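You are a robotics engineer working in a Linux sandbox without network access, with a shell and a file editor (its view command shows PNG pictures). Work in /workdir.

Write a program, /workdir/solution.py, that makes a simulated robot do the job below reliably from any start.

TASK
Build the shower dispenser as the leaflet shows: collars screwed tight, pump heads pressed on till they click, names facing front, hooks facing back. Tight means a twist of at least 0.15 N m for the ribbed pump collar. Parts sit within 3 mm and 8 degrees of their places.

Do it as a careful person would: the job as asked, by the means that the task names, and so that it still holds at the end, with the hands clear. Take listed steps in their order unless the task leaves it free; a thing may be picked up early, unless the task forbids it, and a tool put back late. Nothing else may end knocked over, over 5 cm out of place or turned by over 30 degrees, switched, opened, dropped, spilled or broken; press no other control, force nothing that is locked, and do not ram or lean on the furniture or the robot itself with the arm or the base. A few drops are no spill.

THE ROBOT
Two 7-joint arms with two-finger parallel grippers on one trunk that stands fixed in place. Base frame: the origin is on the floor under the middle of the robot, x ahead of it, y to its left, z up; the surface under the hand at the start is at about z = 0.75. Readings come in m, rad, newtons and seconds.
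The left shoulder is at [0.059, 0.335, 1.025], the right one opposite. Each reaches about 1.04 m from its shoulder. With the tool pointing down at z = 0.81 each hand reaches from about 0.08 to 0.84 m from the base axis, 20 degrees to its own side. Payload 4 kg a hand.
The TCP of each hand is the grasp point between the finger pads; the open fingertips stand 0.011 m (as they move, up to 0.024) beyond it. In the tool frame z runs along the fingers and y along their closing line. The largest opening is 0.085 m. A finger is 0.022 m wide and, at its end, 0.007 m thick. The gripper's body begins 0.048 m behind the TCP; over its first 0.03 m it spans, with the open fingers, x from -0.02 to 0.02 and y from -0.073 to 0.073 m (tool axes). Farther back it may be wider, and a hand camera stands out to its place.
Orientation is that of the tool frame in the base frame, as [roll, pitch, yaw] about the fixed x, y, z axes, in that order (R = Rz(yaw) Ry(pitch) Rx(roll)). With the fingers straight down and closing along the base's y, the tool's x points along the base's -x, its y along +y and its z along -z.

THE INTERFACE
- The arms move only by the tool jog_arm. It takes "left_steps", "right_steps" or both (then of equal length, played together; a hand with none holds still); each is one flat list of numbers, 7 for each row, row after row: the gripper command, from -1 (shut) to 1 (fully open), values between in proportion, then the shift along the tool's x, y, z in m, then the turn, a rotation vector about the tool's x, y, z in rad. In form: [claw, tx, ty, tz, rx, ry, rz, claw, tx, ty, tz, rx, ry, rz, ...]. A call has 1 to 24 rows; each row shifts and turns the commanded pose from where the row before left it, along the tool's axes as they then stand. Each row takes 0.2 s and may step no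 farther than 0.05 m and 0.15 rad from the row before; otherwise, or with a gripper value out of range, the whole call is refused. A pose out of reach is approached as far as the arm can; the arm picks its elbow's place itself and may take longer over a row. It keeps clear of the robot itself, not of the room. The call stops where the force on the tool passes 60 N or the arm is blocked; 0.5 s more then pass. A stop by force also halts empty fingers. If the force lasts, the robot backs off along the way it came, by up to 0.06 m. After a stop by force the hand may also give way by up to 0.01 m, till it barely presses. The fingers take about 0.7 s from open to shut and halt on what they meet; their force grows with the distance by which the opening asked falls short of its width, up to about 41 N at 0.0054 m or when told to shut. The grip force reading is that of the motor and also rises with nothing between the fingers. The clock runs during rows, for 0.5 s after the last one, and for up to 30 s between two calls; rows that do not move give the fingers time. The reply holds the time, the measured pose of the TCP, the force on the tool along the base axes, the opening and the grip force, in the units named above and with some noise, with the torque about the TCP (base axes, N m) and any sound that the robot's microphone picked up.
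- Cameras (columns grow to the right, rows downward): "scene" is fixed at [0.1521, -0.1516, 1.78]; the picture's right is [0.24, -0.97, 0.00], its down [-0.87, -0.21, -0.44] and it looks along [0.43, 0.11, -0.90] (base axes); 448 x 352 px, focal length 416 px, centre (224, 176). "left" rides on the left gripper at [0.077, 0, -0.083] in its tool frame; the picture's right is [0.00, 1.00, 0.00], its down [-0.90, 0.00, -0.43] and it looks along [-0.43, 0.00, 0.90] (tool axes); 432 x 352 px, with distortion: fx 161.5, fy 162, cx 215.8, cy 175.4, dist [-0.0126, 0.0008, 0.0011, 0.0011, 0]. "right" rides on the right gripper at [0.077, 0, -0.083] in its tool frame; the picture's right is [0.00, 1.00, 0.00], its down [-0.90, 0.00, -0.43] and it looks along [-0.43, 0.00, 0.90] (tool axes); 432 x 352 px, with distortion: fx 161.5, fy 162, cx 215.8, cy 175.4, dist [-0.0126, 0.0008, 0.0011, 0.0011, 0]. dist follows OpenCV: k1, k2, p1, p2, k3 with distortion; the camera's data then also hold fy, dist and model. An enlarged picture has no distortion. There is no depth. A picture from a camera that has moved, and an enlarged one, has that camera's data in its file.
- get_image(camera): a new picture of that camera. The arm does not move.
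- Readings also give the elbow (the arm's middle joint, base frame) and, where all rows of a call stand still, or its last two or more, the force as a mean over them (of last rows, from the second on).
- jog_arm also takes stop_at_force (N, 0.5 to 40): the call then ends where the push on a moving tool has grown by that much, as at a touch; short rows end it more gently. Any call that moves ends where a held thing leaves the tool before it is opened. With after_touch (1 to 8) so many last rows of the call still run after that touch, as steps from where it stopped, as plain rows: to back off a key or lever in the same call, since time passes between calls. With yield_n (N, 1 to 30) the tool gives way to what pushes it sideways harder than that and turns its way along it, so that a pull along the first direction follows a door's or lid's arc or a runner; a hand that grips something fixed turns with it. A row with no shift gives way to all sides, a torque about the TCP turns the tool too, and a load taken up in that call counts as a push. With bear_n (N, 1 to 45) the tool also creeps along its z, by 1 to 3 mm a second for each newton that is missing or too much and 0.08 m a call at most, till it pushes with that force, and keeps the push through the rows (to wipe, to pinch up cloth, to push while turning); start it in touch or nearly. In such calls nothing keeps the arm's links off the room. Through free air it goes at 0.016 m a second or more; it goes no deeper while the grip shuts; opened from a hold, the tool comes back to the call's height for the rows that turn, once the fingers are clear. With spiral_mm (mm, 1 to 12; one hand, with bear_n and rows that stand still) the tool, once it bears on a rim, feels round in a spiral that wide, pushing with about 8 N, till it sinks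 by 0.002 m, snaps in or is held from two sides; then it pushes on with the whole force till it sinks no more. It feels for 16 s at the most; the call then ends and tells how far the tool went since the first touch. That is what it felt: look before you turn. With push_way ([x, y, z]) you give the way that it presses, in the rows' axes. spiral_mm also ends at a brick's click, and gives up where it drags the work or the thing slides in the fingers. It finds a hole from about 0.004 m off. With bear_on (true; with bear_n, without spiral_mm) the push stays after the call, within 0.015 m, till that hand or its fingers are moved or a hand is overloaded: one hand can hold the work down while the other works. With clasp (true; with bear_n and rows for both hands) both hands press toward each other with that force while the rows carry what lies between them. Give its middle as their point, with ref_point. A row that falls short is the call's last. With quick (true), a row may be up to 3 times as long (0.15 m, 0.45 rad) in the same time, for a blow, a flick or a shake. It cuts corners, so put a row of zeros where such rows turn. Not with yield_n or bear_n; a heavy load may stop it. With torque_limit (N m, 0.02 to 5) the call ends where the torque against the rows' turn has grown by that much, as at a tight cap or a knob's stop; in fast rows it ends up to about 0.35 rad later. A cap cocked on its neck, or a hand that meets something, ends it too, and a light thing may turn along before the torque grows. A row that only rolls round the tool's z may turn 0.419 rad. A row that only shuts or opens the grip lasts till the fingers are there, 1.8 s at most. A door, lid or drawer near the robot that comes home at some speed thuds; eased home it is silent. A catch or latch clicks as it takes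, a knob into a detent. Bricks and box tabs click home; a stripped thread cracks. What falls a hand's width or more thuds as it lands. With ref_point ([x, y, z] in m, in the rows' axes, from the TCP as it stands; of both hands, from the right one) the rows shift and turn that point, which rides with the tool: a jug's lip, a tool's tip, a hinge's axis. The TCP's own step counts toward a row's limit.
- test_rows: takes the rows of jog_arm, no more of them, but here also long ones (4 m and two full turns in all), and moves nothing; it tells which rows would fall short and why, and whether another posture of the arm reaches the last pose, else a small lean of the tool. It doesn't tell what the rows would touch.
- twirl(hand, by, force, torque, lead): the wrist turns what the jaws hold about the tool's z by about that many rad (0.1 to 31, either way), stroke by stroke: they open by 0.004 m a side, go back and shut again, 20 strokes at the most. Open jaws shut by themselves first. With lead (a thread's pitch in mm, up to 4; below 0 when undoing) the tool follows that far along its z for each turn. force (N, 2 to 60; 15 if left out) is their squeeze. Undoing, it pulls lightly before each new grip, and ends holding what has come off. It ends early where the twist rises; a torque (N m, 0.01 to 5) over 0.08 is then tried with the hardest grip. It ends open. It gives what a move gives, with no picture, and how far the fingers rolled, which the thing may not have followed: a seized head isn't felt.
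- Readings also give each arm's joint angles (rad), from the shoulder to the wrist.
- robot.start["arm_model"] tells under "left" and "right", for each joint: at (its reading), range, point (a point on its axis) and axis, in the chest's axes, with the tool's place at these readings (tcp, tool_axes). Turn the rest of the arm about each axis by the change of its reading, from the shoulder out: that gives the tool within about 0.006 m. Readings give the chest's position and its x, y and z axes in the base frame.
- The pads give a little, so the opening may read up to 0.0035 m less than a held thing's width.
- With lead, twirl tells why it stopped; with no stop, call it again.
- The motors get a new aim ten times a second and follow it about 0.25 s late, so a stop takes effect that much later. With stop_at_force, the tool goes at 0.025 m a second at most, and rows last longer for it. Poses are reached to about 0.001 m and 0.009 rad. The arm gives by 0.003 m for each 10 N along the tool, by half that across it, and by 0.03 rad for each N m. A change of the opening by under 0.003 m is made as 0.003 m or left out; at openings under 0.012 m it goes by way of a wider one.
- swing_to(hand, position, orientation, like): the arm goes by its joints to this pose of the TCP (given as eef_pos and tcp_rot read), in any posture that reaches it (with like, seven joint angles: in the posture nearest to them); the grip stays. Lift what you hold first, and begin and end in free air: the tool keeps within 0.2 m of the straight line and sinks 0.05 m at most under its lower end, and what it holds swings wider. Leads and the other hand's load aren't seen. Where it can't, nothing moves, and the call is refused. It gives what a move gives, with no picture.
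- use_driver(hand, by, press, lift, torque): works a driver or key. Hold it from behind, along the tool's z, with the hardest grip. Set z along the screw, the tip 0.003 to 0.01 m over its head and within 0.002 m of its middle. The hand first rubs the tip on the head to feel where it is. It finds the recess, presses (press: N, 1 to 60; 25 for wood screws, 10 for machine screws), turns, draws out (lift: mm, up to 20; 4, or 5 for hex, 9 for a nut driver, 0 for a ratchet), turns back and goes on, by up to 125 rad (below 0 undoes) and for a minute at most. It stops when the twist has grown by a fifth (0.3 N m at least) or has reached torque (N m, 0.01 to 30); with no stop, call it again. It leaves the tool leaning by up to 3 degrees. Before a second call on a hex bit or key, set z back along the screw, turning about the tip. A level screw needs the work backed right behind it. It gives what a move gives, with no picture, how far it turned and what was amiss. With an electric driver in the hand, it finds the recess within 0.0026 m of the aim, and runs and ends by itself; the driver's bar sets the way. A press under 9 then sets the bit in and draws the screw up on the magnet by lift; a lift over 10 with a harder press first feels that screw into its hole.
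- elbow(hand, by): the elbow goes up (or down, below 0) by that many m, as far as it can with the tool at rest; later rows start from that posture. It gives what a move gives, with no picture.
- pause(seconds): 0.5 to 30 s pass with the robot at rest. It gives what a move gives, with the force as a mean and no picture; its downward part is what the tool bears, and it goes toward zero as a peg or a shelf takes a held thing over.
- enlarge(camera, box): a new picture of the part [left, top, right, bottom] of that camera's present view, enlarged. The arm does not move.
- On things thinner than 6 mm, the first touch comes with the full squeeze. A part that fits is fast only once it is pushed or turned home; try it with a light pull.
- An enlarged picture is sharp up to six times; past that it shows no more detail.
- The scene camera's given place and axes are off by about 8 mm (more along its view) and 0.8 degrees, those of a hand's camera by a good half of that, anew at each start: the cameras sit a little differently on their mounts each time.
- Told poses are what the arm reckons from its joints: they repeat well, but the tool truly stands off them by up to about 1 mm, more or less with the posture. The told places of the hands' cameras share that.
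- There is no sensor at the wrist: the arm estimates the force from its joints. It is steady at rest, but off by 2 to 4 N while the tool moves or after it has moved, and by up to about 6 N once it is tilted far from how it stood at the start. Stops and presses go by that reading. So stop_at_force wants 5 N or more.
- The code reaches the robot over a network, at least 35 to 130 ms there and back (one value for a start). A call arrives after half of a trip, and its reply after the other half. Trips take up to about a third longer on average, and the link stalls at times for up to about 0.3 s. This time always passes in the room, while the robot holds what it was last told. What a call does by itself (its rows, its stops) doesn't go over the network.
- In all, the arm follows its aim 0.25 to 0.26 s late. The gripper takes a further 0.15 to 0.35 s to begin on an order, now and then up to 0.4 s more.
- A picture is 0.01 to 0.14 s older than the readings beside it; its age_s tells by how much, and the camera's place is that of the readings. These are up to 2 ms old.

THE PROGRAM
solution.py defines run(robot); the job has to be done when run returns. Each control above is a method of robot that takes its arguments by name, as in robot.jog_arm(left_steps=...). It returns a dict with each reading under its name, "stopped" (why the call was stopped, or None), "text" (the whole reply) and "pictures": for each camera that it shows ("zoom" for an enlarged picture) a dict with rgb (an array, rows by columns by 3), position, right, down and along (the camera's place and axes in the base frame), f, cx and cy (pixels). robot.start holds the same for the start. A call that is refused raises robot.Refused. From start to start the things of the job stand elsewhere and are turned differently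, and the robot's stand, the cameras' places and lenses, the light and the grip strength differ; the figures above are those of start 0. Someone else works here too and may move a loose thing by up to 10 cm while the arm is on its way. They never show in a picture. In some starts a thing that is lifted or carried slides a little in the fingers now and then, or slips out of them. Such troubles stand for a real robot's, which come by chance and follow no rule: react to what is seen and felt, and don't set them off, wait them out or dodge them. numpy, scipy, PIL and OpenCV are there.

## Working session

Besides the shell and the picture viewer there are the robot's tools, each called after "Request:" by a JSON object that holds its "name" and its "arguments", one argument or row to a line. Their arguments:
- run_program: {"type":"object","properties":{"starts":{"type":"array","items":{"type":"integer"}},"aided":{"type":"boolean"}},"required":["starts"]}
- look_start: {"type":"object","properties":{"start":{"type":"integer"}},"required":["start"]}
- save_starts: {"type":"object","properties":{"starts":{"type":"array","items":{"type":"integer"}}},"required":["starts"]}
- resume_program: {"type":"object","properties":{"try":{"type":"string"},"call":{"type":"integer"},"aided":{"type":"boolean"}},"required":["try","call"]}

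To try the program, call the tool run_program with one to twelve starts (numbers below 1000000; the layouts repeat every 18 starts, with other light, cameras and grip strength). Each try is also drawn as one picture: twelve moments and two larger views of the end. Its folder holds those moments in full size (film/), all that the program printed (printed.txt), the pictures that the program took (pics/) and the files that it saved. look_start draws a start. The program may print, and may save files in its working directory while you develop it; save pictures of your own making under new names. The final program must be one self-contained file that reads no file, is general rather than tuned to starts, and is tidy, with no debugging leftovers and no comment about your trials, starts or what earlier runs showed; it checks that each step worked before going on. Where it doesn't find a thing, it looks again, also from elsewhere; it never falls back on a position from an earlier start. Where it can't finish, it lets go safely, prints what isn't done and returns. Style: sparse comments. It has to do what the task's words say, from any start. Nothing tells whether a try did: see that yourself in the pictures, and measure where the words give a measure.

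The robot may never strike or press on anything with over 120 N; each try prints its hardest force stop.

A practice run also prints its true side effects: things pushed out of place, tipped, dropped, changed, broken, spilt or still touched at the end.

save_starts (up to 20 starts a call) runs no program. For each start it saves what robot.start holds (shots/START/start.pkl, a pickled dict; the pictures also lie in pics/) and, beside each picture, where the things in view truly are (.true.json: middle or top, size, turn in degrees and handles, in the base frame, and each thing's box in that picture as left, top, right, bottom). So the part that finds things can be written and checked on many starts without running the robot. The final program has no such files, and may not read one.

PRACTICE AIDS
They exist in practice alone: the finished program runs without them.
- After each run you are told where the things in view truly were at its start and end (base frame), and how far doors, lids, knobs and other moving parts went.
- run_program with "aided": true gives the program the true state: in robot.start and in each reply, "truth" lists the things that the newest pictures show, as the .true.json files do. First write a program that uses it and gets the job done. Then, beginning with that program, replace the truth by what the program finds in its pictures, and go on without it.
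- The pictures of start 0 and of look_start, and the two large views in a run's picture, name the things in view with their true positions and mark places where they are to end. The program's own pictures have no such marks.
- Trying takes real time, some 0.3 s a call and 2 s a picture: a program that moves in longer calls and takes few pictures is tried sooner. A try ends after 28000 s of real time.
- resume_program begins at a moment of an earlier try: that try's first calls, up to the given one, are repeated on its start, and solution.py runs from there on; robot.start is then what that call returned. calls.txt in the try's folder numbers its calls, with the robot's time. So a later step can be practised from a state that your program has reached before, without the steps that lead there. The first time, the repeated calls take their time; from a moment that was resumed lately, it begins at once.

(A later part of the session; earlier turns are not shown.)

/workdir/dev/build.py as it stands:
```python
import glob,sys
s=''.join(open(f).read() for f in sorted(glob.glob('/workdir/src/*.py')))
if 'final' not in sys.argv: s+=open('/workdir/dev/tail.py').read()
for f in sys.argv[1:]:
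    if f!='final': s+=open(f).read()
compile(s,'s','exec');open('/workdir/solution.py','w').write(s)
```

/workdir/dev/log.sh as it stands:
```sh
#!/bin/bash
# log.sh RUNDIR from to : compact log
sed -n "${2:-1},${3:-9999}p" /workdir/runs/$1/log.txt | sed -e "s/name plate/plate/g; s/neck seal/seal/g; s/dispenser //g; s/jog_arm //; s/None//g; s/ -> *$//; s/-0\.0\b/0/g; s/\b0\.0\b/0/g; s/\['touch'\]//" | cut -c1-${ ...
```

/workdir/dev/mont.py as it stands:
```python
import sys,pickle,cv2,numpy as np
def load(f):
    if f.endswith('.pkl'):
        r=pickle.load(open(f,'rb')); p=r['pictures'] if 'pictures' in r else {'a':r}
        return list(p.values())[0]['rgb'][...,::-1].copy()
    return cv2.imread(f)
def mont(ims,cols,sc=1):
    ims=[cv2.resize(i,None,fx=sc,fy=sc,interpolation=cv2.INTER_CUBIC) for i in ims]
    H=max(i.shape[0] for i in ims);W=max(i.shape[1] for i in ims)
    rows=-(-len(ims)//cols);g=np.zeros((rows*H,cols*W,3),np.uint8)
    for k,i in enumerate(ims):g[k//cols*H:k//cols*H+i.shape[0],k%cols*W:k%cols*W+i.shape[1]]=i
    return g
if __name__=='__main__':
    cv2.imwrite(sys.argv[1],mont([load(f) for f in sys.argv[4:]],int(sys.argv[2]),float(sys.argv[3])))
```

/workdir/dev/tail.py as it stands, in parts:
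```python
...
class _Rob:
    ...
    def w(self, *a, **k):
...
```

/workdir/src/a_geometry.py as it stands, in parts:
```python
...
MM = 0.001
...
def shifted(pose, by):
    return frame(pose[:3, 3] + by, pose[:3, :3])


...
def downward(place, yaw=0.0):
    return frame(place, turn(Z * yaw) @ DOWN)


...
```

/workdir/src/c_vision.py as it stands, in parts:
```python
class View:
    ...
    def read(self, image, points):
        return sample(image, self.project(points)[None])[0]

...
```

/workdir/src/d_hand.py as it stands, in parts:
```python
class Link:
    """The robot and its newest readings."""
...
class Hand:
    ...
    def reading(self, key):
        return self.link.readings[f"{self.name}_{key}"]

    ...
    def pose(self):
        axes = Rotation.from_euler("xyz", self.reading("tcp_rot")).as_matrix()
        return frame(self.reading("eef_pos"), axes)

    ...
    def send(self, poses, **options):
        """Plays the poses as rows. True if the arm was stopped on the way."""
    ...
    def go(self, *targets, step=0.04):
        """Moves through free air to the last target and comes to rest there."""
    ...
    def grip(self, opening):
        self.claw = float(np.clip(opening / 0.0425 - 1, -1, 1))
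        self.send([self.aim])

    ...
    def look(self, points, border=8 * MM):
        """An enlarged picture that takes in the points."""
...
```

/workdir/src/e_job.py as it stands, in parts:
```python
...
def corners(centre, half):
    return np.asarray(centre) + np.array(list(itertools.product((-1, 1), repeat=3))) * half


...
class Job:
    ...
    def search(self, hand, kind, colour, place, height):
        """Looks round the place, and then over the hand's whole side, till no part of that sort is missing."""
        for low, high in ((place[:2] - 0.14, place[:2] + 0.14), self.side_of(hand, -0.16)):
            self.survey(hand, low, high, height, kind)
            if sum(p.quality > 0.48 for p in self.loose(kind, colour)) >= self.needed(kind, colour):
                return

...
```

```bash
cd /workdir; cat > tmp/hd.py <<'E'
import sys,re
for run in sys.argv[1:]:
    L=open(f'/workdir/runs/{run}/log.txt').read().split('\n'); out=[];on=False
    for l in L:
        if 'aim_at' in l: 
            on='pump head' in l
            if on: out.append('\n'+run[-2:]+' c'+(re.search(r'q[\d.]+ (-?\d)',l) or [0,'?'])[1])
        if 'hook' in l: on=False
        m=re.search(r"> jog_arm (\d*) \[ *([-\d.]+) +([-\d.]+) +([-\d.]+) *\] w([\d.]+) F \[(.*?)\](.*)",l)
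        if on and m and float(m[4])>890: out.append(f"{m[1]}:({float(m[2]):.1f},{float(m[3]):.1f},{float(m[4])-900:.1f})w{float(m[5]):.0f}"+('S' if 'snap' in l else '')+('T' if 'thud' in l else ''))
    print(' '.join(out),end='')
E
python3 tmp/hd.py 016_start{38,39,40,41,42,43,44,45,48,49,50,54} | cut -c1-170
```

```text
38 c? :(541.8,-7.1,4.3)w33T 40:(542.7,-7.1,0.7)w0
39 c? 6:(545.4,93.9,14.9)w25 30:(546.2,94.3,8.7)w25S 
39 c? 6:(544.0,25.9,12.2)w25 30:(547.1,28.5,7.0)w25 40:(544.6,25.4,0.3)w0 
39 c? :(544.3,26.7,4.0)w33T 40:(544.9,25.0,0.8)w0
40 c? 6:(545.1,95.5,16.6)w25 30:(545.3,95.6,8.9)w25S 
40 c? 6:(546.0,27.7,15.7)w25 30:(546.2,28.0,8.5)w25S 
40 c? 6:(548.6,-40.7,18.6)w25 30:(557.9,-40.1,8.7)w25 40:(548.1,-39.3,24.7)w0S
41 c? 40:(542.7,95.1,0.8)w0 
41 c? :(541.0,95.1,3.6)w33T 40:(541.6,95.9,1.8)w0 
41 c? 40:(541.0,95.2,0.6)w0
42 c? 6:(542.5,-55.3,15.0)w25 30:(543.3,-55.7,8.3)w25S 
42 c? 6:(545.2,-123.1,13.9)w25 30:(547.5,-122.5,9.5)w25 40:(546.0,-123.9,21.6)w0S 
42 c? 6:(552.5,-191.3,17.7)w24 30:(561.8,-193.0,3.2)w24 40:(557.0,-193.0,31.9)w0
43 c? 6:(546.8,44.7,15.5)w25 30:(546.8,44.8,8.5)w25S 
43 c? 6:(546.0,-23.4,16.1)w25 30:(548.2,-22.4,8.2)w25S 
43 c? 6:(547.6,-91.2,15.3)w25 30:(547.9,-91.2,8.4)w25S
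44 c? 6:(542.9,-55.3,15.2)w25 30:(547.3,-54.3,10.1)w25 40:(549.4,-53.5,-0.7)w24 40:(542.7,-55.0,24.0)w0S 
44 c? 6:(547.8,-123.5,18.3)w25 30:(556.4,-122.5,8.3)w25 40:(550.8,-123.9,25.5)w0S 
44 c? 6:(547.3,-191.9,14.7)w24 30:(548.3,-191.6,8.5)w24S
45 c? 6:(542.5,44.1,16.8)w25 30:(544.8,44.7,9.4)w25S 
45 c? 6:(544.1,-23.6,16.0)w25 30:(545.3,-23.4,8.6)w25S 
45 c? 6:(543.7,-92.5,15.6)w25 30:(545.2,-92.0,9.7)w25S
48 c? 6:(543.9,146.6,15.7)w25 30:(544.3,147.1,9.5)w25S 
48 c? 6:(542.4,78.4,15.7)w25 30:(543.4,78.4,8.3)w25S 
48 c? 6:(542.8,9.5,17.2)w25 30:(542.6,9.7,10.1)w25S
49 c? 6:(544.1,94.8,16.2)w25 30:(544.9,94.5,7.9)w25S 
49 c? 6:(544.1,26.7,15.7)w25 30:(547.8,27.2,11.7)w25 40:(549.7,28.9,1.4)w24 40:(542.9,28.1,24.6)w0S 
49 c? 6:(544.7,-41.2,15.4)w25 30:(545.0,-40.7,8.7)w25S
50 c? 40:(541.7,94.0,0.9)w0
54 c? 6:(543.2,-56.0,15.5)w25 30:(543.9,-55.2,8.9)w25S 
54 c? 6:(542.4,-123.8,16.2)w25 30:(544.4,-123.7,8.3)w25S 
54 c? 6:(543.9,-191.1,16.2)w24 30:(544.3,-191.4,10.1)w24S
```

```bash
cd /workdir; cat tmp/c.py; python3 tmp/c.py 016_start{38,39,40,41,42,43,44,45,48,49,50,54} 017_start{38,39,41,43,44} 2>&1 | cut -c1-150 | head -90
```

```text
import pickle,sys,numpy as np,re,glob
np.set_printoptions(precision=1,suppress=True,linewidth=200)
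for d in sys.argv[1:]:
    L=pickle.load(open(f'/workdir/runs/{d}/log.pkl','rb'));C=L['calls'];out=[]
    txt=open(f'/workdir/runs/{d}/log.txt').read().split('\n')
    for i,l in enumerate(txt):
        if 'look_closely' in l and 'neck seal' in l and '!!' not in l:
            n=int(l.split('/')[0]);err=re.search(r'\[.*\]',txt[i+1]).group(0)
            seq=[c for c in C[n:n+7]];s=''
            k=next((k for k,c in enumerate(seq) if c.get('left_opening') and c['left_opening']<.03),None)
            if k is None: continue
            c=seq[k];p=np.array(c['left_eef_pos'])*1000;p0=np.array(seq[k-1]['left_eef_pos'])*1000
            print(d[-2:],n,'pre',p0,'grip',p,'w%.1f f%.1f'%(c['left_opening']*1000,c['left_grip_force']),np.array(c['left_contact_force']),'next w%.1f f%.1f'%((seq[k+1]['left_opening'] or 0)*1000,seq[k+1]['left_grip_force'] or 0),err)
38 325 pre [534.1 104.9 797.8] grip [534.  104.8 797.9] w19.5 f39.1 [ 0.2  0.1 -0.7] next w22.1 f37.6 [ 0.7  0.1 -0.3]
38 349 pre [534.3 185.1 797. ] grip [534.3 185.  797.2] w16.8 f37.2 [-1.5  0.4  2.2] next w34.0 f0.0 [ 0.8 -0.1 -0.3]
38 376 pre [534.2 184.8 798. ] grip [534.2 184.8 797.8] w20.4 f38.9 [-0.7  1.9  0.6] next w23.9 f37.9 [ 0.9 -0.2 -0.4]
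39 277 pre [535.3 205.3 797.6] grip [535.4 205.3 797.6] w21.2 f42.9 [-1.6 -0.1  1.7] next w23.6 f41.7 [-0.4 -0.6  0.3]
39 300 pre [536.  285.7 797.4] grip [535.4 285.3 797.5] w20.4 f42.4 [-0.6 -0.5 -0.7] next w23.6 f41.8 [-0.4 -0.5  0.5]
39 320 pre [534.8 365.2 796.8] grip [534.8 365.3 796.9] w16.0 f42.9 [-0.5  0.5 -0.5] next w33.6 f0.0 [-0.1 -0.1  0.3]
39 369 pre [535.5 365.5 797.5] grip [535.4 365.4 797.5] w19.6 f43.0 [-0.2 -0.3 -1.6] next w24.0 f41.8 [-0.6 -0.2  0.2]
40 287 pre [534.9 204.9 797.6] grip [534.8 205.  797.4] w18.0 f52.3 [0.5 1.4 1.3] next w33.9 f0.0 [ 0.3 -0.2 -0.1]
40 319 pre [535.6 205.1 797.7] grip [535.6 205.1 797.7] w23.2 f51.2 [-0.3  0.2  0.1] next w23.5 f50.6 [ 0.4 -0.1 -0.2]
40 340 pre [535.2 285.6 797.6] grip [534.4 285.1 798.1] w16.5 f38.4 [-1.7 -0.9 13. ] next w34.5 f0.1 [ 0.6  0.  -0.3]
40 368 pre [534.3 284.8 797.1] grip [534.3 285.  797.3] w23.2 f50.9 [-0.2  0.1  0.3] next w24.1 f50.8 [ 0.6 -0.3 -0.3]
40 391 pre [534.9 365.3 798.1] grip [534.8 364.9 796.9] w20.0 f51.4 [-0.7  0.1  2.1] next w23.5 f50.8 [ 0.8 -0.1 -0.2]
41 214 pre [536.  204.8 797.6] grip [535.9 205.1 797.5] w21.2 f44.4 [0.5 0.8 0.9] next w22.0 f44.6 [-0.6  0.  -0.3]
41 255 pre [536.1 285.6 797.6] grip [536.  285.4 797.7] w20.9 f44.5 [0.  0.5 2.1] next w23.8 f44.0 [-0.7 -0.2 -0.2]
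41 440 pre [536.2 365.5 797.7] grip [536.3 365.2 797.8] w20.9 f44.5 [0.2 0.7 2.5] next w22.0 f44.4 [-0.8  0.1 -0.1]
42 208 pre [536.2  54.  798. ] grip [535.7  54.3 798. ] w21.7 f44.9 [-1.7  2.8 -1.8] next w22.0 f44.5 [-0.9  0.2 -0.5]
42 230 pre [535.9 135.  797.6] grip [535.9 135.2 797.1] w18.9 f44.9 [ 0.1  4.  -0.7] next w0.0 f35.4 [-1.2  0.3 -0.2]
42 240 pre [535.  215.6 796.8] grip [535.  215.2 797.2] w18.0 f46.1 [0.6 1.3 0.2] next w33.5 f0.0 [-0.9  0.6 -0.1]
42 267 pre [535.4 134.3 797.8] grip [535.4 134.2 797.8] w22.3 f45.5 [-1.1  1.  -0.8] next w23.9 f44.5 [-0.7 -0.  -0.1]
43 289 pre [533.8 156.  796.6] grip [533.9 155.9 796.6] w21.3 f48.6 [-1.3 -1.1  0.3] next w21.9 f49.2 [ 1.  -1.   0.4]
43 309 pre [534.4 235.8 797.2] grip [534.2 235.8 797.1] w21.3 f49.0 [-0.4 -1.1 -0.6] next w22.8 f48.8 [ 1.  -1.   0.4]
43 331 pre [533.9 316.6 797. ] grip [533.7 316.7 796.7] w21.6 f49.8 [-0.8 -2.1  0. ] next w23.1 f49.0 [ 1.4 -1.   0.2]
44 208 pre [535.5  55.3 797.4] grip [535.6  55.3 797.5] w21.2 f48.0 [ 0.   0.  -0.1] next w22.0 f47.5 [-0.8 -0.1 -0.1]
44 229 pre [536.2 135.5 797.2] grip [536.3 135.7 797.6] w21.6 f48.2 [ 1.5 -0.6  0.1] next w22.0 f47.9 [-0.9 -0.1  0.2]
44 250 pre [536.7 215.6 797.6] grip [536.9 215.4 797.3] w22.0 f47.8 [ 0.6 -0.6  0.3] next w23.6 f47.4 [-1.1 -0.2  0.1]
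45 191 pre [534.2 155.  797.2] grip [533.9 154.9 797.4] w16.8 f46.2 [-0.5 -0.1  1.5] next w34.5 f0.1 [ 0.8  0.3 -0.2]
45 218 pre [533.7 154.9 797.4] grip [533.8 155.  797.3] w23.2 f46.0 [-0.2  0.   1.8] next w23.5 f45.4 [ 1.1  0.3 -0.4]
45 243 pre [533.5 234.8 797.6] grip [533.5 235.  797.6] w22.0 f46.4 [-0.3 -0.3  3.1] next w22.3 f45.6 [ 1.3  0.4 -0.3]
45 264 pre [534.2 314.2 797.2] grip [534.1 314.9 797.2] w21.5 f45.6 [-1.1 -1.6  2.6] next w22.0 f46.3 [ 0.8  0.2 -0.3]
48 187 pre [533.7 255.7 797.4] grip [533.6 255.3 797.6] w19.1 f37.4 [0.5 0.7 1.4] next w23.5 f37.4 [ 1.3 -0.4  0. ]
48 207 pre [533.5 336.3 797.4] grip [533.3 336.2 798.1] w22.5 f36.9 [0.1 0.4 0.5] next w23.5 f36.8 [ 1.  -0.6  0.1]
48 229 pre [532.3 415.7 798. ] grip [532.3 415.8 798. ] w23.1 f36.4 [0.8 0.8 0.4] next w23.5 f37.6 [ 1.  -0.6 -0.1]
49 202 pre [534.9 204.4 797.6] grip [534.9 204.9 797.7] w21.6 f45.9 [ 1.9 -1.4  0.6] next w22.0 f45.8 [ 0.7  0.4 -0.2]
49 227 pre [534.9 284.5 798. ] grip [535.  284.8 798.1] w15.6 f46.8 [1.7 0.7 0.4] next w34.0 f0.0 [ 0.4  0.2 -0.2]
49 255 pre [534.9 284.8 798.1] grip [534.8 284.7 798.1] w16.0 f46.5 [ 1.3 -2.3  2.6] next w34.0 f0.0 [ 0.8  0.4 -0.2]
49 283 pre [534.7 284.7 797. ] grip [534.8 284.7 797.2] w21.2 f46.4 [ 0.9 -2.7  2.6] next w24.0 f46.4 [ 0.9  0.2 -0.2]
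49 307 pre [535.  365.1 797.6] grip [535.  365.1 797.6] w21.6 f45.6 [ 1.1 -0.5  2.6] next w22.0 f46.0 [ 1.   0.3 -0.1]
50 185 pre [534.2 204.3 797.8] grip [534.3 204.6 797.8] w22.4 f37.4 [0.3 0.1 1.1] next w23.7 f36.7 [ 0.6  0.5 -0.2]
50 205 pre [534.3 285.2 797.6] grip [534.4 285.4 797.6] w22.1 f37.1 [-0.1 -0.4  0.5] next w23.7 f36.6 [ 0.7  0.4 -0.4]
50 339 pre [535.  364.7 797.3] grip [534.7 364.6 797.4] w21.6 f36.7 [-0.1 -0.7  1.5] next w22.1 f36.7 [ 0.5  0.5 -0. ]
54 189 pre [534.7  55.4 798.2] grip [534.8  55.8 798.3] w18.8 f37.7 [0.1 0.9 0.7] next w22.0 f36.2 [ 0.4 -0.8 -0.1]
54 211 pre [535.1 135.9 797.5] grip [535.  136.  797.4] w20.0 f38.2 [-0.4 -1.1  0.8] next w22.4 f36.7 [ 0.2 -0.7 -0.1]
54 232 pre [534.1 215.4 797.1] grip [534.5 215.9 797.4] w18.4 f37.2 [1.1 1.5 0.9] next w34.4 f0.1 [ 0.7 -0.5  0.1]
54 259 pre [534.  215.3 797. ] grip [534.1 215.3 797.4] w20.8 f37.5 [-0.3 -0.8  2. ] next w24.0 f36.5 [ 0.9 -0.6  0. ]
38 193 pre [534.9 105.6 797.5] grip [534.9 105.3 797.5] w18.5 f0.9 [ 0.1 -0.3 -0.4] next w18.5 f0.1 [ 0.8 -0.1 -0.4]
38 211 pre [534.3 105.  797.9] grip [534.2 105.1 797.9] w18.9 f0.3 [-1.2  1.   2. ] next w18.5 f0.1 [ 1.  -0.3 -0.4]
38 229 pre [535.1 105.8 797.7] grip [534.9 105.6 797.8] w19.5 f3.7 [-1.6  0.   1.7] next w22.1 f14.0 [ 0.7  0.2 -0.1]
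38 254 pre [533.9 184.6 798. ] grip [534.1 185.1 798.1] w18.5 f2.1 [-0.1  0.5  1.3] next w22.1 f14.0 [ 0.7  0.1 -0.2]
38 282 pre [534.1 265.3 798.3] grip [534.2 264.9 798.4] w18.9 f1.5 [-1.2  0.6  0.1] next w18.1 f0.0 [ 0.9  0.1 -0.2]
38 300 pre [533.7 264.8 797.7] grip [533.8 265.1 798. ] w18.5 f2.9 [-1.9  2.5  0.2] next w17.6 f0.1 [ 0.2  0.1 -0.4]
38 317 pre [533.8 265.4 797.8] grip [533.8 265.1 797.7] w18.5 f8.0 [-0.2 -0.1  1.4] next w15.5 f0.0 [ 0.7 -0.  -0.3]
38 335 pre [531.9 264.6 797.4] grip [532.1 265.4 797.2] w18.9 f4.0 [0.  1.6 1.3] next w17.6 f0.0 [-0.   0.1 -0.2]
38 352 pre [532.  264.9 796.9] grip [531.9 264.4 797.2] w23.1 f23.6 [-0.6  0.2  0.9] next w23.9 f22.2 [ 0.8 -0.1 -0.2]
39 191 pre [535.1 205.2 795.8] grip [535.  205.7 795.6] w18.4 f0.8 [-0.4  0.6  1.4] next w18.0 f0.1 [-0.2 -0.9  0.7]
39 209 pre [535.6 206.2 796.8] grip [535.2 206.  797. ] w21.2 f8.7 [ 0.4 -0.1  1.1] next w22.0 f17.4 [-0.3 -0.8  0.8]
39 234 pre [535.  285.6 796.8] grip [535.  285.5 797. ] w18.4 f1.9 [-1.1 -0.7  1.6] next w22.0 f20.8 [-0.  -0.3  0.7]
39 258 pre [534.8 364.9 796.6] grip [535.4 365.2 797. ] w21.6 f11.8 [-0.4  0.2 -0.4] next w22.0 f16.4 [-0.1 -0.3  0.6]
41 190 pre [536.4 205.1 797.7] grip [536.  205.3 797.8] w18.4 f1.3 [0.9 1.7 1.1] next w18.0 f0.0 [-0.9 -0.3 -0.1]
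41 208 pre [535.3 205.  796.4] grip [535.4 205.  796.5] w18.4 f1.1 [-0.6  1.4  0.3] next w18.4 f0.0 [-0.8 -0.2  0.1]
41 291 pre [536.1 285.9 797.7] grip [536.  285.3 797.9] w18.4 f2.1 [-0.8 -1.1 -0.2] next w17.6 f0.2 [-1.  -0.4 -0. ]
41 342 pre [535.3 285.4 797.5] grip [535.4 285.1 797.6] w18.4 f0.9 [0.5 1.2 1.4] next w18.0 f0.1 [-1.3 -0.3 -0.2]
43 202 pre [534.  156.8 797.3] grip [533.9 156.5 797.3] w19.6 f3.1 [-1.3 -1.8  0.1] next w21.9 f25.2 [ 0.6 -1.5  0.1]
43 228 pre [534.3 236.5 797. ] grip [534.3 236.  797.2] w18.4 f1.7 [-0.4 -2.5  0.5] next w18.0 f0.2 [ 1.2 -1.4  0.1]
43 246 pre [533.1 236.1 798. ] grip [533.1 236.3 798.3] w18.9 f3.6 [-0.5 -1.2  1.1] next w21.9 f30.0 [ 0.9 -1.2 -0. ]
43 271 pre [533.  316.5 797.9] grip [533.  316.1 797.8] w18.4 f9.6 [-0.5 -1.3 -0.8] next w22.4 f26.3 [ 1.3 -1.3  0.1]
44 252 pre [535.8  55.2 797.2] grip [535.8  54.9 797.2] w18.4 f1.8 [ 2.8 -1.2 -0.1] next w18.0 f0.1 [-0.9  0.1 -0.2]
44 270 pre [535.2  55.4 797.3] grip [535.2  55.1 797.6] w18.4 f2.5 [ 1.4 -1.6  0.1] next w22.0 f17.2 [-0.4 -0.1 -0.1]
44 294 pre [535.8 134.9 797.6] grip [535.8 134.9 797.6] w18.4 f1.5 [2.1 0.1 0.1] next w18.0 f0.0 [-0.9  0.  -0.1]
44 311 pre [534.8 135.3 798.2] grip [534.8 135.1 798.1] w18.4 f2.2 [ 0.7 -0.7 -1. ] next w17.6 f0.1 [-0.4 -0.4 -0.1]
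44 329 pre [534.8 135.1 797.8] grip [534.9 135.1 798.2] w18.4 f1.5 [ 2.5 -1.4  0.4] next w18.0 f0.0 [-1.1  0.1 -0.2]
44 346 pre [535.7 135.5 797.8] grip [535.7 135.3 798. ] w19.6 f4.0 [ 1.8 -0.3  0.2] next w22.0 f16.9 [-1.2 -0.1 -0.1]
44 372 pre [535.2 215.3 797.9] grip [535.2 215.4 797.9] w21.2 f11.7 [ 1.3 -0.7  0.4] next w22.0 f17.2 [-0.7  0.   0. ]
```

```bash
cd /workdir; bash dev/log.sh 017_start44 1 500 150 | grep -n "mount_part l seal" | head -3; bash dev/log.sh 017_start44 1 500 150 | sed -n '/mount_part l seal -1/,+12p'; grep -n "" runs/017_start44/calls.txt | sed -n 247,258p | cut -c1-160; bash dev/log.sh 017_start44 1 500 170 | grep -B12 -A12 "plate is found\|search l plate" | head -50
```

```text
133:249/85 *mount_part l seal -1 t=490
160:291/95 *mount_part l seal 0 t=556
203:369/115 *mount_part l seal 1 t=674
249/85 *mount_part l seal -1 t=490
249/85  *pick l seal[536.0 55.0 770.2|0 0 0]q0.71 t=490
252/86   look_closely seal[535.9 54.9 770.2|0 0.1 0]q0.88
252/86      true-est seal [-0.9  0.1 -0.2] yaw -90.0 tilt 0
257/86    !! look_in_hand the seal has slipped out w18.0 [536.5 55.4 815.4|-179.9 0.1 180.0]
257/86   !! pick the seal has slipped out w18.0 [536.5 55.4 815.4|-179.9 0.1 180.0]
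258/86  *search l seal  [536.5  55.4 815.4] 0.2050 t=504
258/86   *survey l [396.5 -84.6] [676.5 195.4] 0.2050 seal t=504
267/90    spot 2.3s (seal[536.1 135.1 770.1|0 0 0]q0.78 seal[535.7 55.1 770.0|0 0 0]q0.74 seal[534.0 135.3 751.1|0 0 0]q0.28 seal[499.7 -28.9 770.0|0 
267/90  *pick l seal[535.7 55.1 770.0|0 0 0]q0.74 t=517
270/91   look_closely seal[535.4 55.1 770.1|0 0.1 0]q0.88
270/91      true-est seal [-0.4 -0.1 -0.1] yaw -90.0 tilt 0
275/92   LIH seal q0.87 [-0.3 -0.3 27.5|180.0 0.2 -180.0] w22.0
247:247 488.1 s jog_arm
248:248 490.1 s jog_arm
249:249 490.2 s enlarge
250:250 492.0 s jog_arm
251:251 496.6 s jog_arm
252:252 496.6 s enlarge
253:253 498.0 s jog_arm
254:254 499.1 s jog_arm
255:255 500.1 s jog_arm
256:256 501.3 s jog_arm
257:257 502.9 s jog_arm
258:258 504.1 s jog_arm
55/23  > 5 [530.3 -15.8 817.9] w0.0 F [0.4, -0.8, 0.8] 
57/24 calibrate
57/24 mount [-3.1 -4.  -8.1 -0.8  2.1  1.2] base [542.7 -125.7 794.1|0 0 0]
57/24 *survey l [352.7 -15.7] [812.7 444.3] t=120
78/33  spot 9.3s (orange bottle[588.2 160.2 761.2|0.1 -0.2 9.0]q0.68 orange bottle[746.0 -3.9 750.7|1.0 1.0 0.4]q0.05)
78/33  spot 9.1s (green bottle[651.3 54.4 760.8|-0.4 -0.3 0.2]q0.63 green bottle[727.1 -11.1 760.1|1.0 -0.7 31.8]q0.03 green bottle[453.0 242.7 784.1|-111.0 89.1 164.5]q0
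78/33  spot 8.7s (blue bottle[681.5 316.4 773.6|157.6 89.6 -106.0]q0.63)
78/33  spot 3.1s (orange plate[455.5 55.1 762.4|-0.2 0.8 -0.2]q0.61 orange plate[740.3 9.0 762.0|-0.3 0.1 0.1]q0.07 orange plate[581.6 174.0 762.1|0 0.3 77.3]q0.00 orange
78/33  spot 3.0s (green plate[456.1 215.1 762.1|-0.1 -0.1 0.2]q0.58 green plate[734.6 -10.9 762.1|0.1 -0.2 169.2]q0.04 green plate[649.5 30.0 762.1|0 0.3 91.1]q0.00 green
78/33  spot 2.6s (blue plate[456.3 148.8 762.2|-0.5 -0.3 -0.1]q0.25 blue plate[456.1 121.7 762.2|0.5 -0.1 0.1]q0.25 blue plate[680.0 317.8 762.1|-0.8 -0.9 91.9]q0.00 blue
78/33  spot 4.9s (seal[535.9 55.2 770.3|0 0 0]q0.73 seal[535.9 215.2 770.1|0 0 0]q0.72 seal[535.9 135.1 770.2|0 0 0]q0.71 seal[355.7 437.0 770.1|0 0 0]q0.31 seal[355.7 37
78/33 *mount_part l plate -1 t=149
78/33  *search l plate blue [702.8 367.5 959.8] 0.2050 t=149
78/33   *survey l [562.8 227.5] [842.8 507.5] 0.2050 plate t=149
86/37    spot 2.9s (blue bottle[682.0 316.4 772.5|18.5 89.0 115.4]q0.59)
86/37    spot 3.0s (blue plate[650.4 371.3 761.8|0.1 -0.3 157.6]q0.01 blue plate[699.5 339.0 761.4|-0.2 0 7.8]q0.00 blue plate[682.3 317.6 762.8|0.1 -0.4 99.4]q0.00 blue 
86/37   *survey l [ 352.7 -285.7] [812.7 444.3] 0.2050 plate t=189
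118/52    spot 15.0s (orange bottle[588.3 160.0 761.3|0.1 -0.3 9.0]q0.67 orange bottle[754.3 -175.0 761.8|2.1 -0.2 -0.1]q0.06 orange bottle[746.7 -2.5 750.0|1.1 -1.3 86.3
118/52    spot 14.0s (green bottle[651.1 55.3 761.4|0.2 -0.3 -0.3]q0.61 green bottle[746.7 -14.5 750.0|0.4 -0.8 78.3]q0.03 green bottle[740.7 -240.3 782.9|90.3 89.0 55.5]
118/52    spot 14.0s (blue bottle[681.4 316.4 773.9|166.2 89.2 -97.6]q0.60 blue bottle[727.8 -36.5 749.5|-0.8 0 68.9]q0.03)
118/52    spot 22.4s (orange plate[456.1 55.3 762.2|0.2 -0.1 -0.1]q0.65 orange plate[737.8 9.2 762.1|0.5 -0.3 167.2]q0.12 orange plate[770.2 -183.2 762.1|0 0 12.0]q0.00 o
118/52    spot 22.3s (green plate[456.3 214.9 762.2|-0.2 -0.4 0.3]q0.61 green plate[731.8 -16.9 762.6|0.4 -0.7 167.5]q0.04 green plate[767.7 -235.7 762.1|0 0 168.0]q0.00 
118/52    spot 22.1s (blue plate[456.0 135.1 762.2|0 0.2 -0.3]q0.62 blue plate[679.8 316.0 765.0|0.1 0.8 97.0]q0.00 blue plate[699.6 338.8 761.6|0.2 0.1 9.4]q0.00 blue pl
118/52    spot 8.3s (seal[535.9 134.9 770.1|0 0 0]q0.72 seal[535.9 215.1 770.0|0 0 0]q0.72 seal[536.0 55.0 770.2|0 0 0]q0.71 seal[739.0 -12.2 770.1|0 0 0]q0.00 seal[744.5
118/52  *pick l blue plate[456.0 135.1 762.2|0 0.2 -0.3]q0.62 t=240
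```

```bash
cd /workdir
cat > tmp/x_seal.py <<'E'

def run(robot):
    link = Link(robot); h = Hand(link, "left"); h.claw = 34 / 42.5 - 1
    def st(): return 'w%.1f f%.0f Fz%.0f' % (h.opening * 1000, h.reading('grip_force'), h.reading('contact_force')[2])
    def trial(name, z, seq, dx=0, dy=0, pic=False):
        tool = downward([0.5355 + dx, 0.055 + dy, 0.7973 + z * MM])
        h.go(shifted(tool, 0.012 * Z)); h.go(tool, step=4 * MM); out = []
        for w in seq:
            h.grip(w * MM); out.append(st())
        h.send([h.aim] * 3); out.append('wait ' + st())
        if pic: h.look(corners([0.5355, 0.055, 0.775], [0.01] * 3))
        h.go(shifted(tool, 1.5 * MM * Z)); out.append('up ' + st()); h.go(tool)
        print(name, 'z%+.1f' % z, '%.1f' % (h.pose[2, 3] * 1000), ' | '.join(out), flush=True)
        h.grip(0.034)
    for k in range(2):
        trial('steps', 0, (25.5, 22, 18.5, 0), pic=k == 0)
    trial('18', 0, (18,), pic=True)
    for z in (2.5, -2):
        for k in range(2):
            trial('direct', z, (0,), pic=k == 0)
    for k in range(2):
        trial('direct', 0, (0,), pic=True)
    for k in range(2):
        trial('near', 0, (25.5, 0))
    trial('steps', 0, (26.5, 23, 19.5, 0), dy=1 * MM)
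    trial('steps', 0, (25.5, 22, 0), dy=-1 * MM)
    trial('direct', 4, (0,))
    trial('direct', -3.5, (0,))
E
python3 dev/build.py final tmp/x_seal.py
```

```text
(no output)
```

Request:
{"name": "resume_program", "arguments": {
  "try": "017_start44",
  "call": 252,
  "aided": true
}}

```text
start 44: the program ran to its end; ended at 663 s after 133 calls; force stops 0; side effects: none; picture: runs/018_start44/film.png
truly, at the start (base frame, m): orange dispenser bottle middle [0.587, 0.16, 0.803], turned -81.0 degrees; neck seal middle [0.535, 0.215, 0.775], turned -90.0 degrees; dispenser pump middle [0.44, -0.315, 0.814], turned -90.0 degrees; orange name plate middle [0.455, 0.055, 0.78], turned -90.0 degrees; green dispenser bottle middle [0.65, 0.055, 0.803], turned -90.0 degrees; neck seal middle [0.535, 0.135, 0.775], turned -90.0 degrees; dispenser pump middle [0.44, -0.395, 0.814], turned -90.0 degrees; green name plate middle [0.455, 0.215, 0.78], turned -90.0 degrees; blue dispenser bottle middle [0.676, 0.359, 0.773], turned -173.0 degrees; neck seal middle [0.535, 0.055, 0.775], turned -90.0 degrees; dispenser pump middle [0.44, -0.475, 0.814], turned -90.0 degrees; blue name plate middle [0.455, 0.135, 0.78], turned -90.0 degrees; hanging hook middle [0.679, -0.355, 0.814], turned -90.0 degrees; hanging hook middle [0.679, -0.435, 0.814], turned -90.0 degrees; ribbed pump collar middle [0.59, -0.315, 0.769], turned -90.0 degrees; pump head middle [0.507, -0.315, 0.77], turned -90.0 degrees
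truly, at the end (base frame, m): orange dispenser bottle middle [0.542, -0.057, 0.811], turned -90.0 degrees; neck seal middle [0.535, 0.215, 0.775], turned -90.0 degrees; dispenser pump middle [0.44, -0.315, 0.814], turned -90.0 degrees; orange name plate middle [0.494, -0.057, 0.784], turned -90.0 degrees; green dispenser bottle middle [0.541, -0.126, 0.811], turned -90.0 degrees; neck seal middle [0.535, 0.135, 0.775], turned -90.0 degrees; dispenser pump middle [0.44, -0.395, 0.814], turned -90.0 degrees; green name plate middle [0.495, -0.125, 0.784], turned -90.0 degrees; blue dispenser bottle middle [0.542, -0.194, 0.811], turned 0.0 degrees; neck seal middle [0.535, 0.055, 0.775], turned -113.0 degrees; dispenser pump middle [0.44, -0.475, 0.814], turned -90.0 degrees; blue name plate middle [0.495, -0.193, 0.784], turned -90.0 degrees; hanging hook middle [0.68, -0.355, 0.814], turned -90.0 degrees; hanging hook middle [0.68, -0.435, 0.814], turned -90.0 degrees; ribbed pump collar middle [0.59, -0.315, 0.769], turned -90.0 degrees; pump head middle [0.507, -0.315, 0.77], turned -90.0 degrees
steps z+0.0 797.7 w25.9 f0 Fz0 | w22.0 f0 Fz0 | w18.7 f2 Fz0 | w16.7 f35 Fz8 | wait w22.0 f48 Fz0 | up w23.9 f47 Fz0
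steps z+0.0 797.9 w25.6 f0 Fz1 | w22.9 f0 Fz1 | w19.3 f2 Fz0 | w23.6 f48 Fz0 | wait w23.9 f48 Fz0 | up w23.9 f48 Fz-0
18 z+0.0 797.8 w18.7 f2 Fz1 | wait w23.6 f21 Fz-0 | up w23.9 f23 Fz-0
direct z+2.5 800.5 w23.2 f48 Fz0 | wait w23.9 f48 Fz0 | up w23.9 f48 Fz0
direct z+2.5 800.5 w22.9 f48 Fz0 | wait w23.9 f48 Fz-0 | up w23.9 f48 Fz-0
direct z-2.0 795.9 w23.2 f48 Fz-1 | wait w23.6 f48 Fz-1 | up w23.6 f48 Fz-2
direct z-2.0 796.3 w18.4 f49 Fz-1 | wait w18.4 f49 Fz-0 | up w23.6 f48 Fz-1
direct z+0.0 798.3 w23.2 f49 Fz-0 | wait w23.9 f48 Fz-0 | up w23.9 f48 Fz-1
direct z+0.0 797.8 w23.2 f48 Fz-0 | wait w23.9 f48 Fz-0 | up w23.9 f48 Fz-1
near z+0.0 797.8 w25.6 f0 Fz0 | w23.2 f48 Fz0 | wait w23.9 f48 Fz0 | up w23.9 f48 Fz0
near z+0.0 798.0 w25.6 f0 Fz-0 | w17.6 f49 Fz0 | wait w17.3 f49 Fz-0 | up w16.7 f49 Fz-4
steps z+0.0 797.8 w26.8 f0 Fz0 | w23.2 f0 Fz0 | w19.3 f2 Fz0 | w22.9 f48 Fz-0 | wait w23.9 f48 Fz-0 | up w23.9 f48 Fz-0
steps z+0.0 798.3 w25.6 f0 Fz-0 | w20.0 f1 Fz0 | w22.3 f48 Fz0 | wait w23.9 f48 Fz-0 | up w23.9 f48 Fz-0
direct z+4.0 803.8 w0.0 f38 Fz3 | wait w0.0 f38 Fz4 | up w0.0 f38 Fz2
direct z-3.5 794.0 w18.7 f48 Fz1 | wait w23.6 f48 Fz2 | up w23.6 f48 Fz-0
```

```bash
cd /workdir; ls runs/018_start44/pics | head -20; python3 dev/mont.py tmp/a.png 3 0.9 $(ls runs/018_start44/pics/*zoom*.png | tail -6)
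```

```text
287_zoom.json
287_zoom.png
296_zoom.json
296_zoom.png
315_zoom.json
315_zoom.png
323_zoom.json
323_zoom.png
338_zoom.json
338_zoom.png
354_zoom.json
354_zoom.png
362_zoom.json
362_zoom.png
```

View /workdir/tmp/a.png

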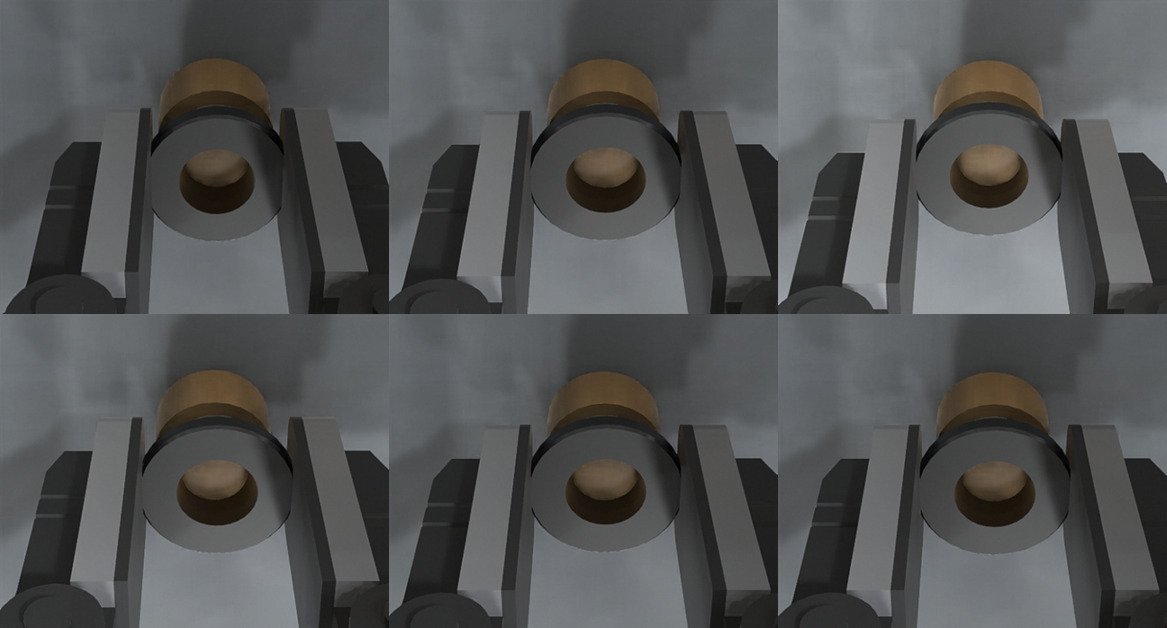

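```bash
cd /workdir; f(){ bash dev/log.sh $1 1 600 $4 | grep -v "true-est" | grep -B$5 -A$3 "$2" | sed 's/  */ /g'; echo; }; f 017_start39 "collar isn't where" 9 210 2; f 017_start39 "hook isn't where" 8 250 2; f 017_start44 "collar isn't gripped" 9 200 4;  f 017_start38 "left the tool.*\|collar has slipped" 5 170 1 | tail -12
```

```text
344/98 *mount_part r collar 1 t=619
344/98 *pick r collar[591.1 -164.1 759.9|0 -0.1 0]q0.60 t=619
347/99 !! look_closely the collar isn't where it was w43.6 [590.6 -165.8 817.6|-179.9 0 179.9]
347/99 !! pick the collar isn't where it was w43.6 [590.6 -165.8 817.6|-179.9 0 179.9]
348/99 *search r collar [ 590.6 -165.8 817.6] 0.2050 t=626
348/99 *survey r [ 450.6 -305.8] [730.6 -25.8] 0.2050 collar t=626
357/103 spot 4.2s (hook[665.2 -204.0 761.3|0.5 3.9 1.5]q0.62 hook[495.6 -50.6 761.9|-3.1 3.1 89.8]q0.48 hook[670.5 -289.1 760.9|-2.2 2.5 0.2]q0.45 hook[730.5 -56.9 761.0|-3.6 3.2 -173.6]q0.44 hook[506.7 -95.
357/103 spot 2.1s (collar[651.3 -148.8 760.5|0 -0.1 0]q0.70 collar[591.2 -244.4 760.1|-0.1 0 0]q0.63 collar[517.8 -166.6 760.4|0 0 0]q0.32 collar[665.6 -286.1 750.3|0 0 0]q0.28 collar[518.1 -249.0 760.0|0 0 
357/103 spot 5.2s (pump head[521.2 -244.7 760.4|0 0 0.6]q0.69 pump head[520.9 -164.6 760.3|0 0 0.1]q0.64 pump head[716.5 -310.7 760.0|0 0 -85.6]q0.24 pump head[666.2 -273.2 759.7|0 0 72.6]q0.22 pump head[725
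357/103 *pick r collar[651.3 -148.8 760.5|0 -0.1 0]q0.70 t=638
360/104 look_closely collar[652.1 -149.0 761.1|0 -0.1 0]q0.91
365/105 LIH collar q0.83 [-0.1 1.2 27.2|-179.8 0.1 134.9] w32.4
365/105 *put r 1 t=662

607/131 *mount_part r hook 1 t=1166
607/131 *pick r hook[495.6 -50.6 761.9|-3.1 3.1 89.8]q0.48 40 t=1166
611/132 !! look_closely the hook isn't where it was w40.0 [434.9 -31.0 910.8|175.3 -42.5 2.9]
611/132 !! pick the hook isn't where it was w40.0 [434.9 -31.0 910.8|175.3 -42.5 2.9]
612/132 *search r hook [434.9 -31. 910.8] 0.2050 t=1178
612/132 *survey r [ 294.9 -171. ] [574.9 109. ] 0.2050 hook t=1178
622/136 spot 35.1s (hook[548.2 61.1 761.2|-2.7 5.3 -178.8]q0.53 hook[352.2 50.4 757.1|90.0 -0.1 180.0]q0.43 hook[351.9 83.2 757.0|-90.0 -0.1 -179.6]q0.34 hook[565.6 -31.9 761.9|-0.7 2.0 -157.0]q0.00 hook[492.1 33.3 767.3|90.0 -0.1 2.8]q0.00)
622/136 *pick r hook[548.2 61.1 761.2|-2.7 5.3 -178.8]q0.53 t=1196
625/137 !! look_closely the hook isn't where it was w40.4 [522.5 63.8 908.8|174.6 7.1 90.7]
625/137 !! pick the hook isn't where it was w40.4 [522.5 63.8 908.8|174.6 7.1 90.7]
626/137 *search r hook [522.5 63.8 908.8] 0.2200 t=1233
626/137 *survey r [382.5 -76.2] [662.5 203.8] 0.2200 hook t=1233
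635/141 spot 35.8s (hook[535.0 -25.7 761.3|-1.9 3.2 -0.8]q0.00 hook[553.9 120.9 760.8|-0.2 3.3 -108.3]q0.00 hook[494.6 31.8 767.0|90.0 0 1.3]q0.00 hook[493.6 115.7 768.6|90.0 -0.1 0.1]q0.00)
635/141 *survey r [ 352.4 -544.1] [812.4 185.9] 0.2200 hook t=1247
669/156 spot 193.0s (hook[666.0 -283.7 761.3|0.3 3.9 1.2]q0.64 hook[665.8 -203.6 761.1|0.1 3.8 -1.0]q0.61 hook[395.5 -288.7 757.2|90.0 0.1 -1.2]q0.37 hook[370.0 -485.4 756.7|-90.0 0 177.9]q0.30 hook[370.9 -432.7 766.9|90.0 0 -179.6]q0.29)
669/156 *pick r hook[665.8 -203.6 761.1|0.1 3.8 -1.0]q0.61 t=1324
672/157 look_closely hook[666.3 -206.0 758.8|-0.1 4.1 0.1]q0.77
677/158 LIH hook q0.74 [-16.9 -10.2 116.8|170.0 -0.4 90.1] w28.0

515/139 screw over -4.0
519/139 *mount_part r collar 0 t=965
519/139 *pick r collar[589.5 -394.7 759.9|0 0 0]q0.69 t=965
522/140 look_closely collar[589.3 -394.8 760.4|-0.1 0 0]q0.89
528/140 !! pick the collar isn't gripped w43.6 [589.3 -395.1 818.6|-179.9 0 179.8]
529/140 *search r collar [ 589.3 -395.1 818.6] 0.2050 t=982
529/140 *survey r [ 449.3 -535.1] [ 729.3 -255.1] 0.2050 collar t=982
538/144 spot 4.0s (hook[663.1 -434.0 761.0|0.4 4.3 0.7]q0.64 hook[664.0 -354.4 760.9|-0.1 3.9 -0.9]q0.61 hook[742.7 -319.8 760.7|0.2 2.2 176.1]q0.38 hook[457.4 -318.4 760.6|1.0 2.1 -65.9]q0.30 hook
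538/144 spot 2.1s (collar[683.7 -389.7 760.1|0 0 0]q0.72 collar[589.7 -474.3 759.9|-0.1 0 0]q0.69 collar[664.7 -434.6 749.9|0 0 0]q0.31 collar[516.5 -396.1 759.7|0 0 0]q0.29 collar[517.1 -317.1 760
538/144 spot 5.2s (pump head[519.7 -314.4 760.7|0 0 -0.7]q0.71 pump head[519.7 -394.4 760.2|0 0 0.4]q0.71 pump head[519.7 -474.3 760.3|0 0 0.6]q0.68 pump head[723.9 -287.4 759.6|0 0 -68.7]q0.34 pum
538/144 *pick r collar[683.7 -389.7 760.1|0 0 0]q0.72 t=994
541/145 look_closely collar[685.3 -390.7 760.6|-0.1 0 0]q0.85
547/146 LIH collar q0.82 [0.3 1.4 26.6|179.9 0.1 90.3] w32.8
547/146 *put r 0 t=1019

332/98 *pick l seal[531.9 265.2 770.0|0 0 0]q0.73 t=585
--
510/130 *put r 0 t=927
511/130 > [ 590.1 -344.3 913.7] w0.0 F [-0.3, 2.0, -2.3] ['stopped in row 6 (right hand): the held thing left the tool; the commanded pose is now the measured one']
511/130 !! aim_at the collar has slipped out w0.0 [590.1 -344.3 913.7|179.8 0.1 179.8]
511/130 !! put the collar has slipped out w0.0 [590.1 -344.3 913.7|179.8 0.1 179.8]
512/130 *search r collar [ 590.1 -344.3 913.7] 0.2050 t=930
512/130 *survey r [ 450.1 -484.3] [ 730.1 -204.3] 0.2050 collar t=930
521/134 spot 4.2s (hook[663.8 -384.1 761.2|0.2 4.0 0.4]q0.65 hook[663.7 -304.0 760.9|0 3.9 -0.8]q0.61 hook[737.5 -260.8 760.5|-0.3 4.4 176.7]q0.47 hook[479.4 -259.9 76
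521/134 spot 2.2s (collar[585.8 -344.6 760.0|0 0 0]q0.70 collar[589.9 -424.7 759.9|-0.1 0 0]q0.66 collar[671.1 -384.6 759.9|0 0 0]q0.28 collar[513.8 -345.1 760.4|0 0 0
521/134 spot 6.0s (pump head[519.6 -264.6 760.1|0 0 -0.5]q0.72 pump head[519.9 -424.6 760.2|0 0 0.9]q0.69 pump head[519.7 -344.7 760.0|0 0 0.8]q0.69 pump head[724.9 -2
```

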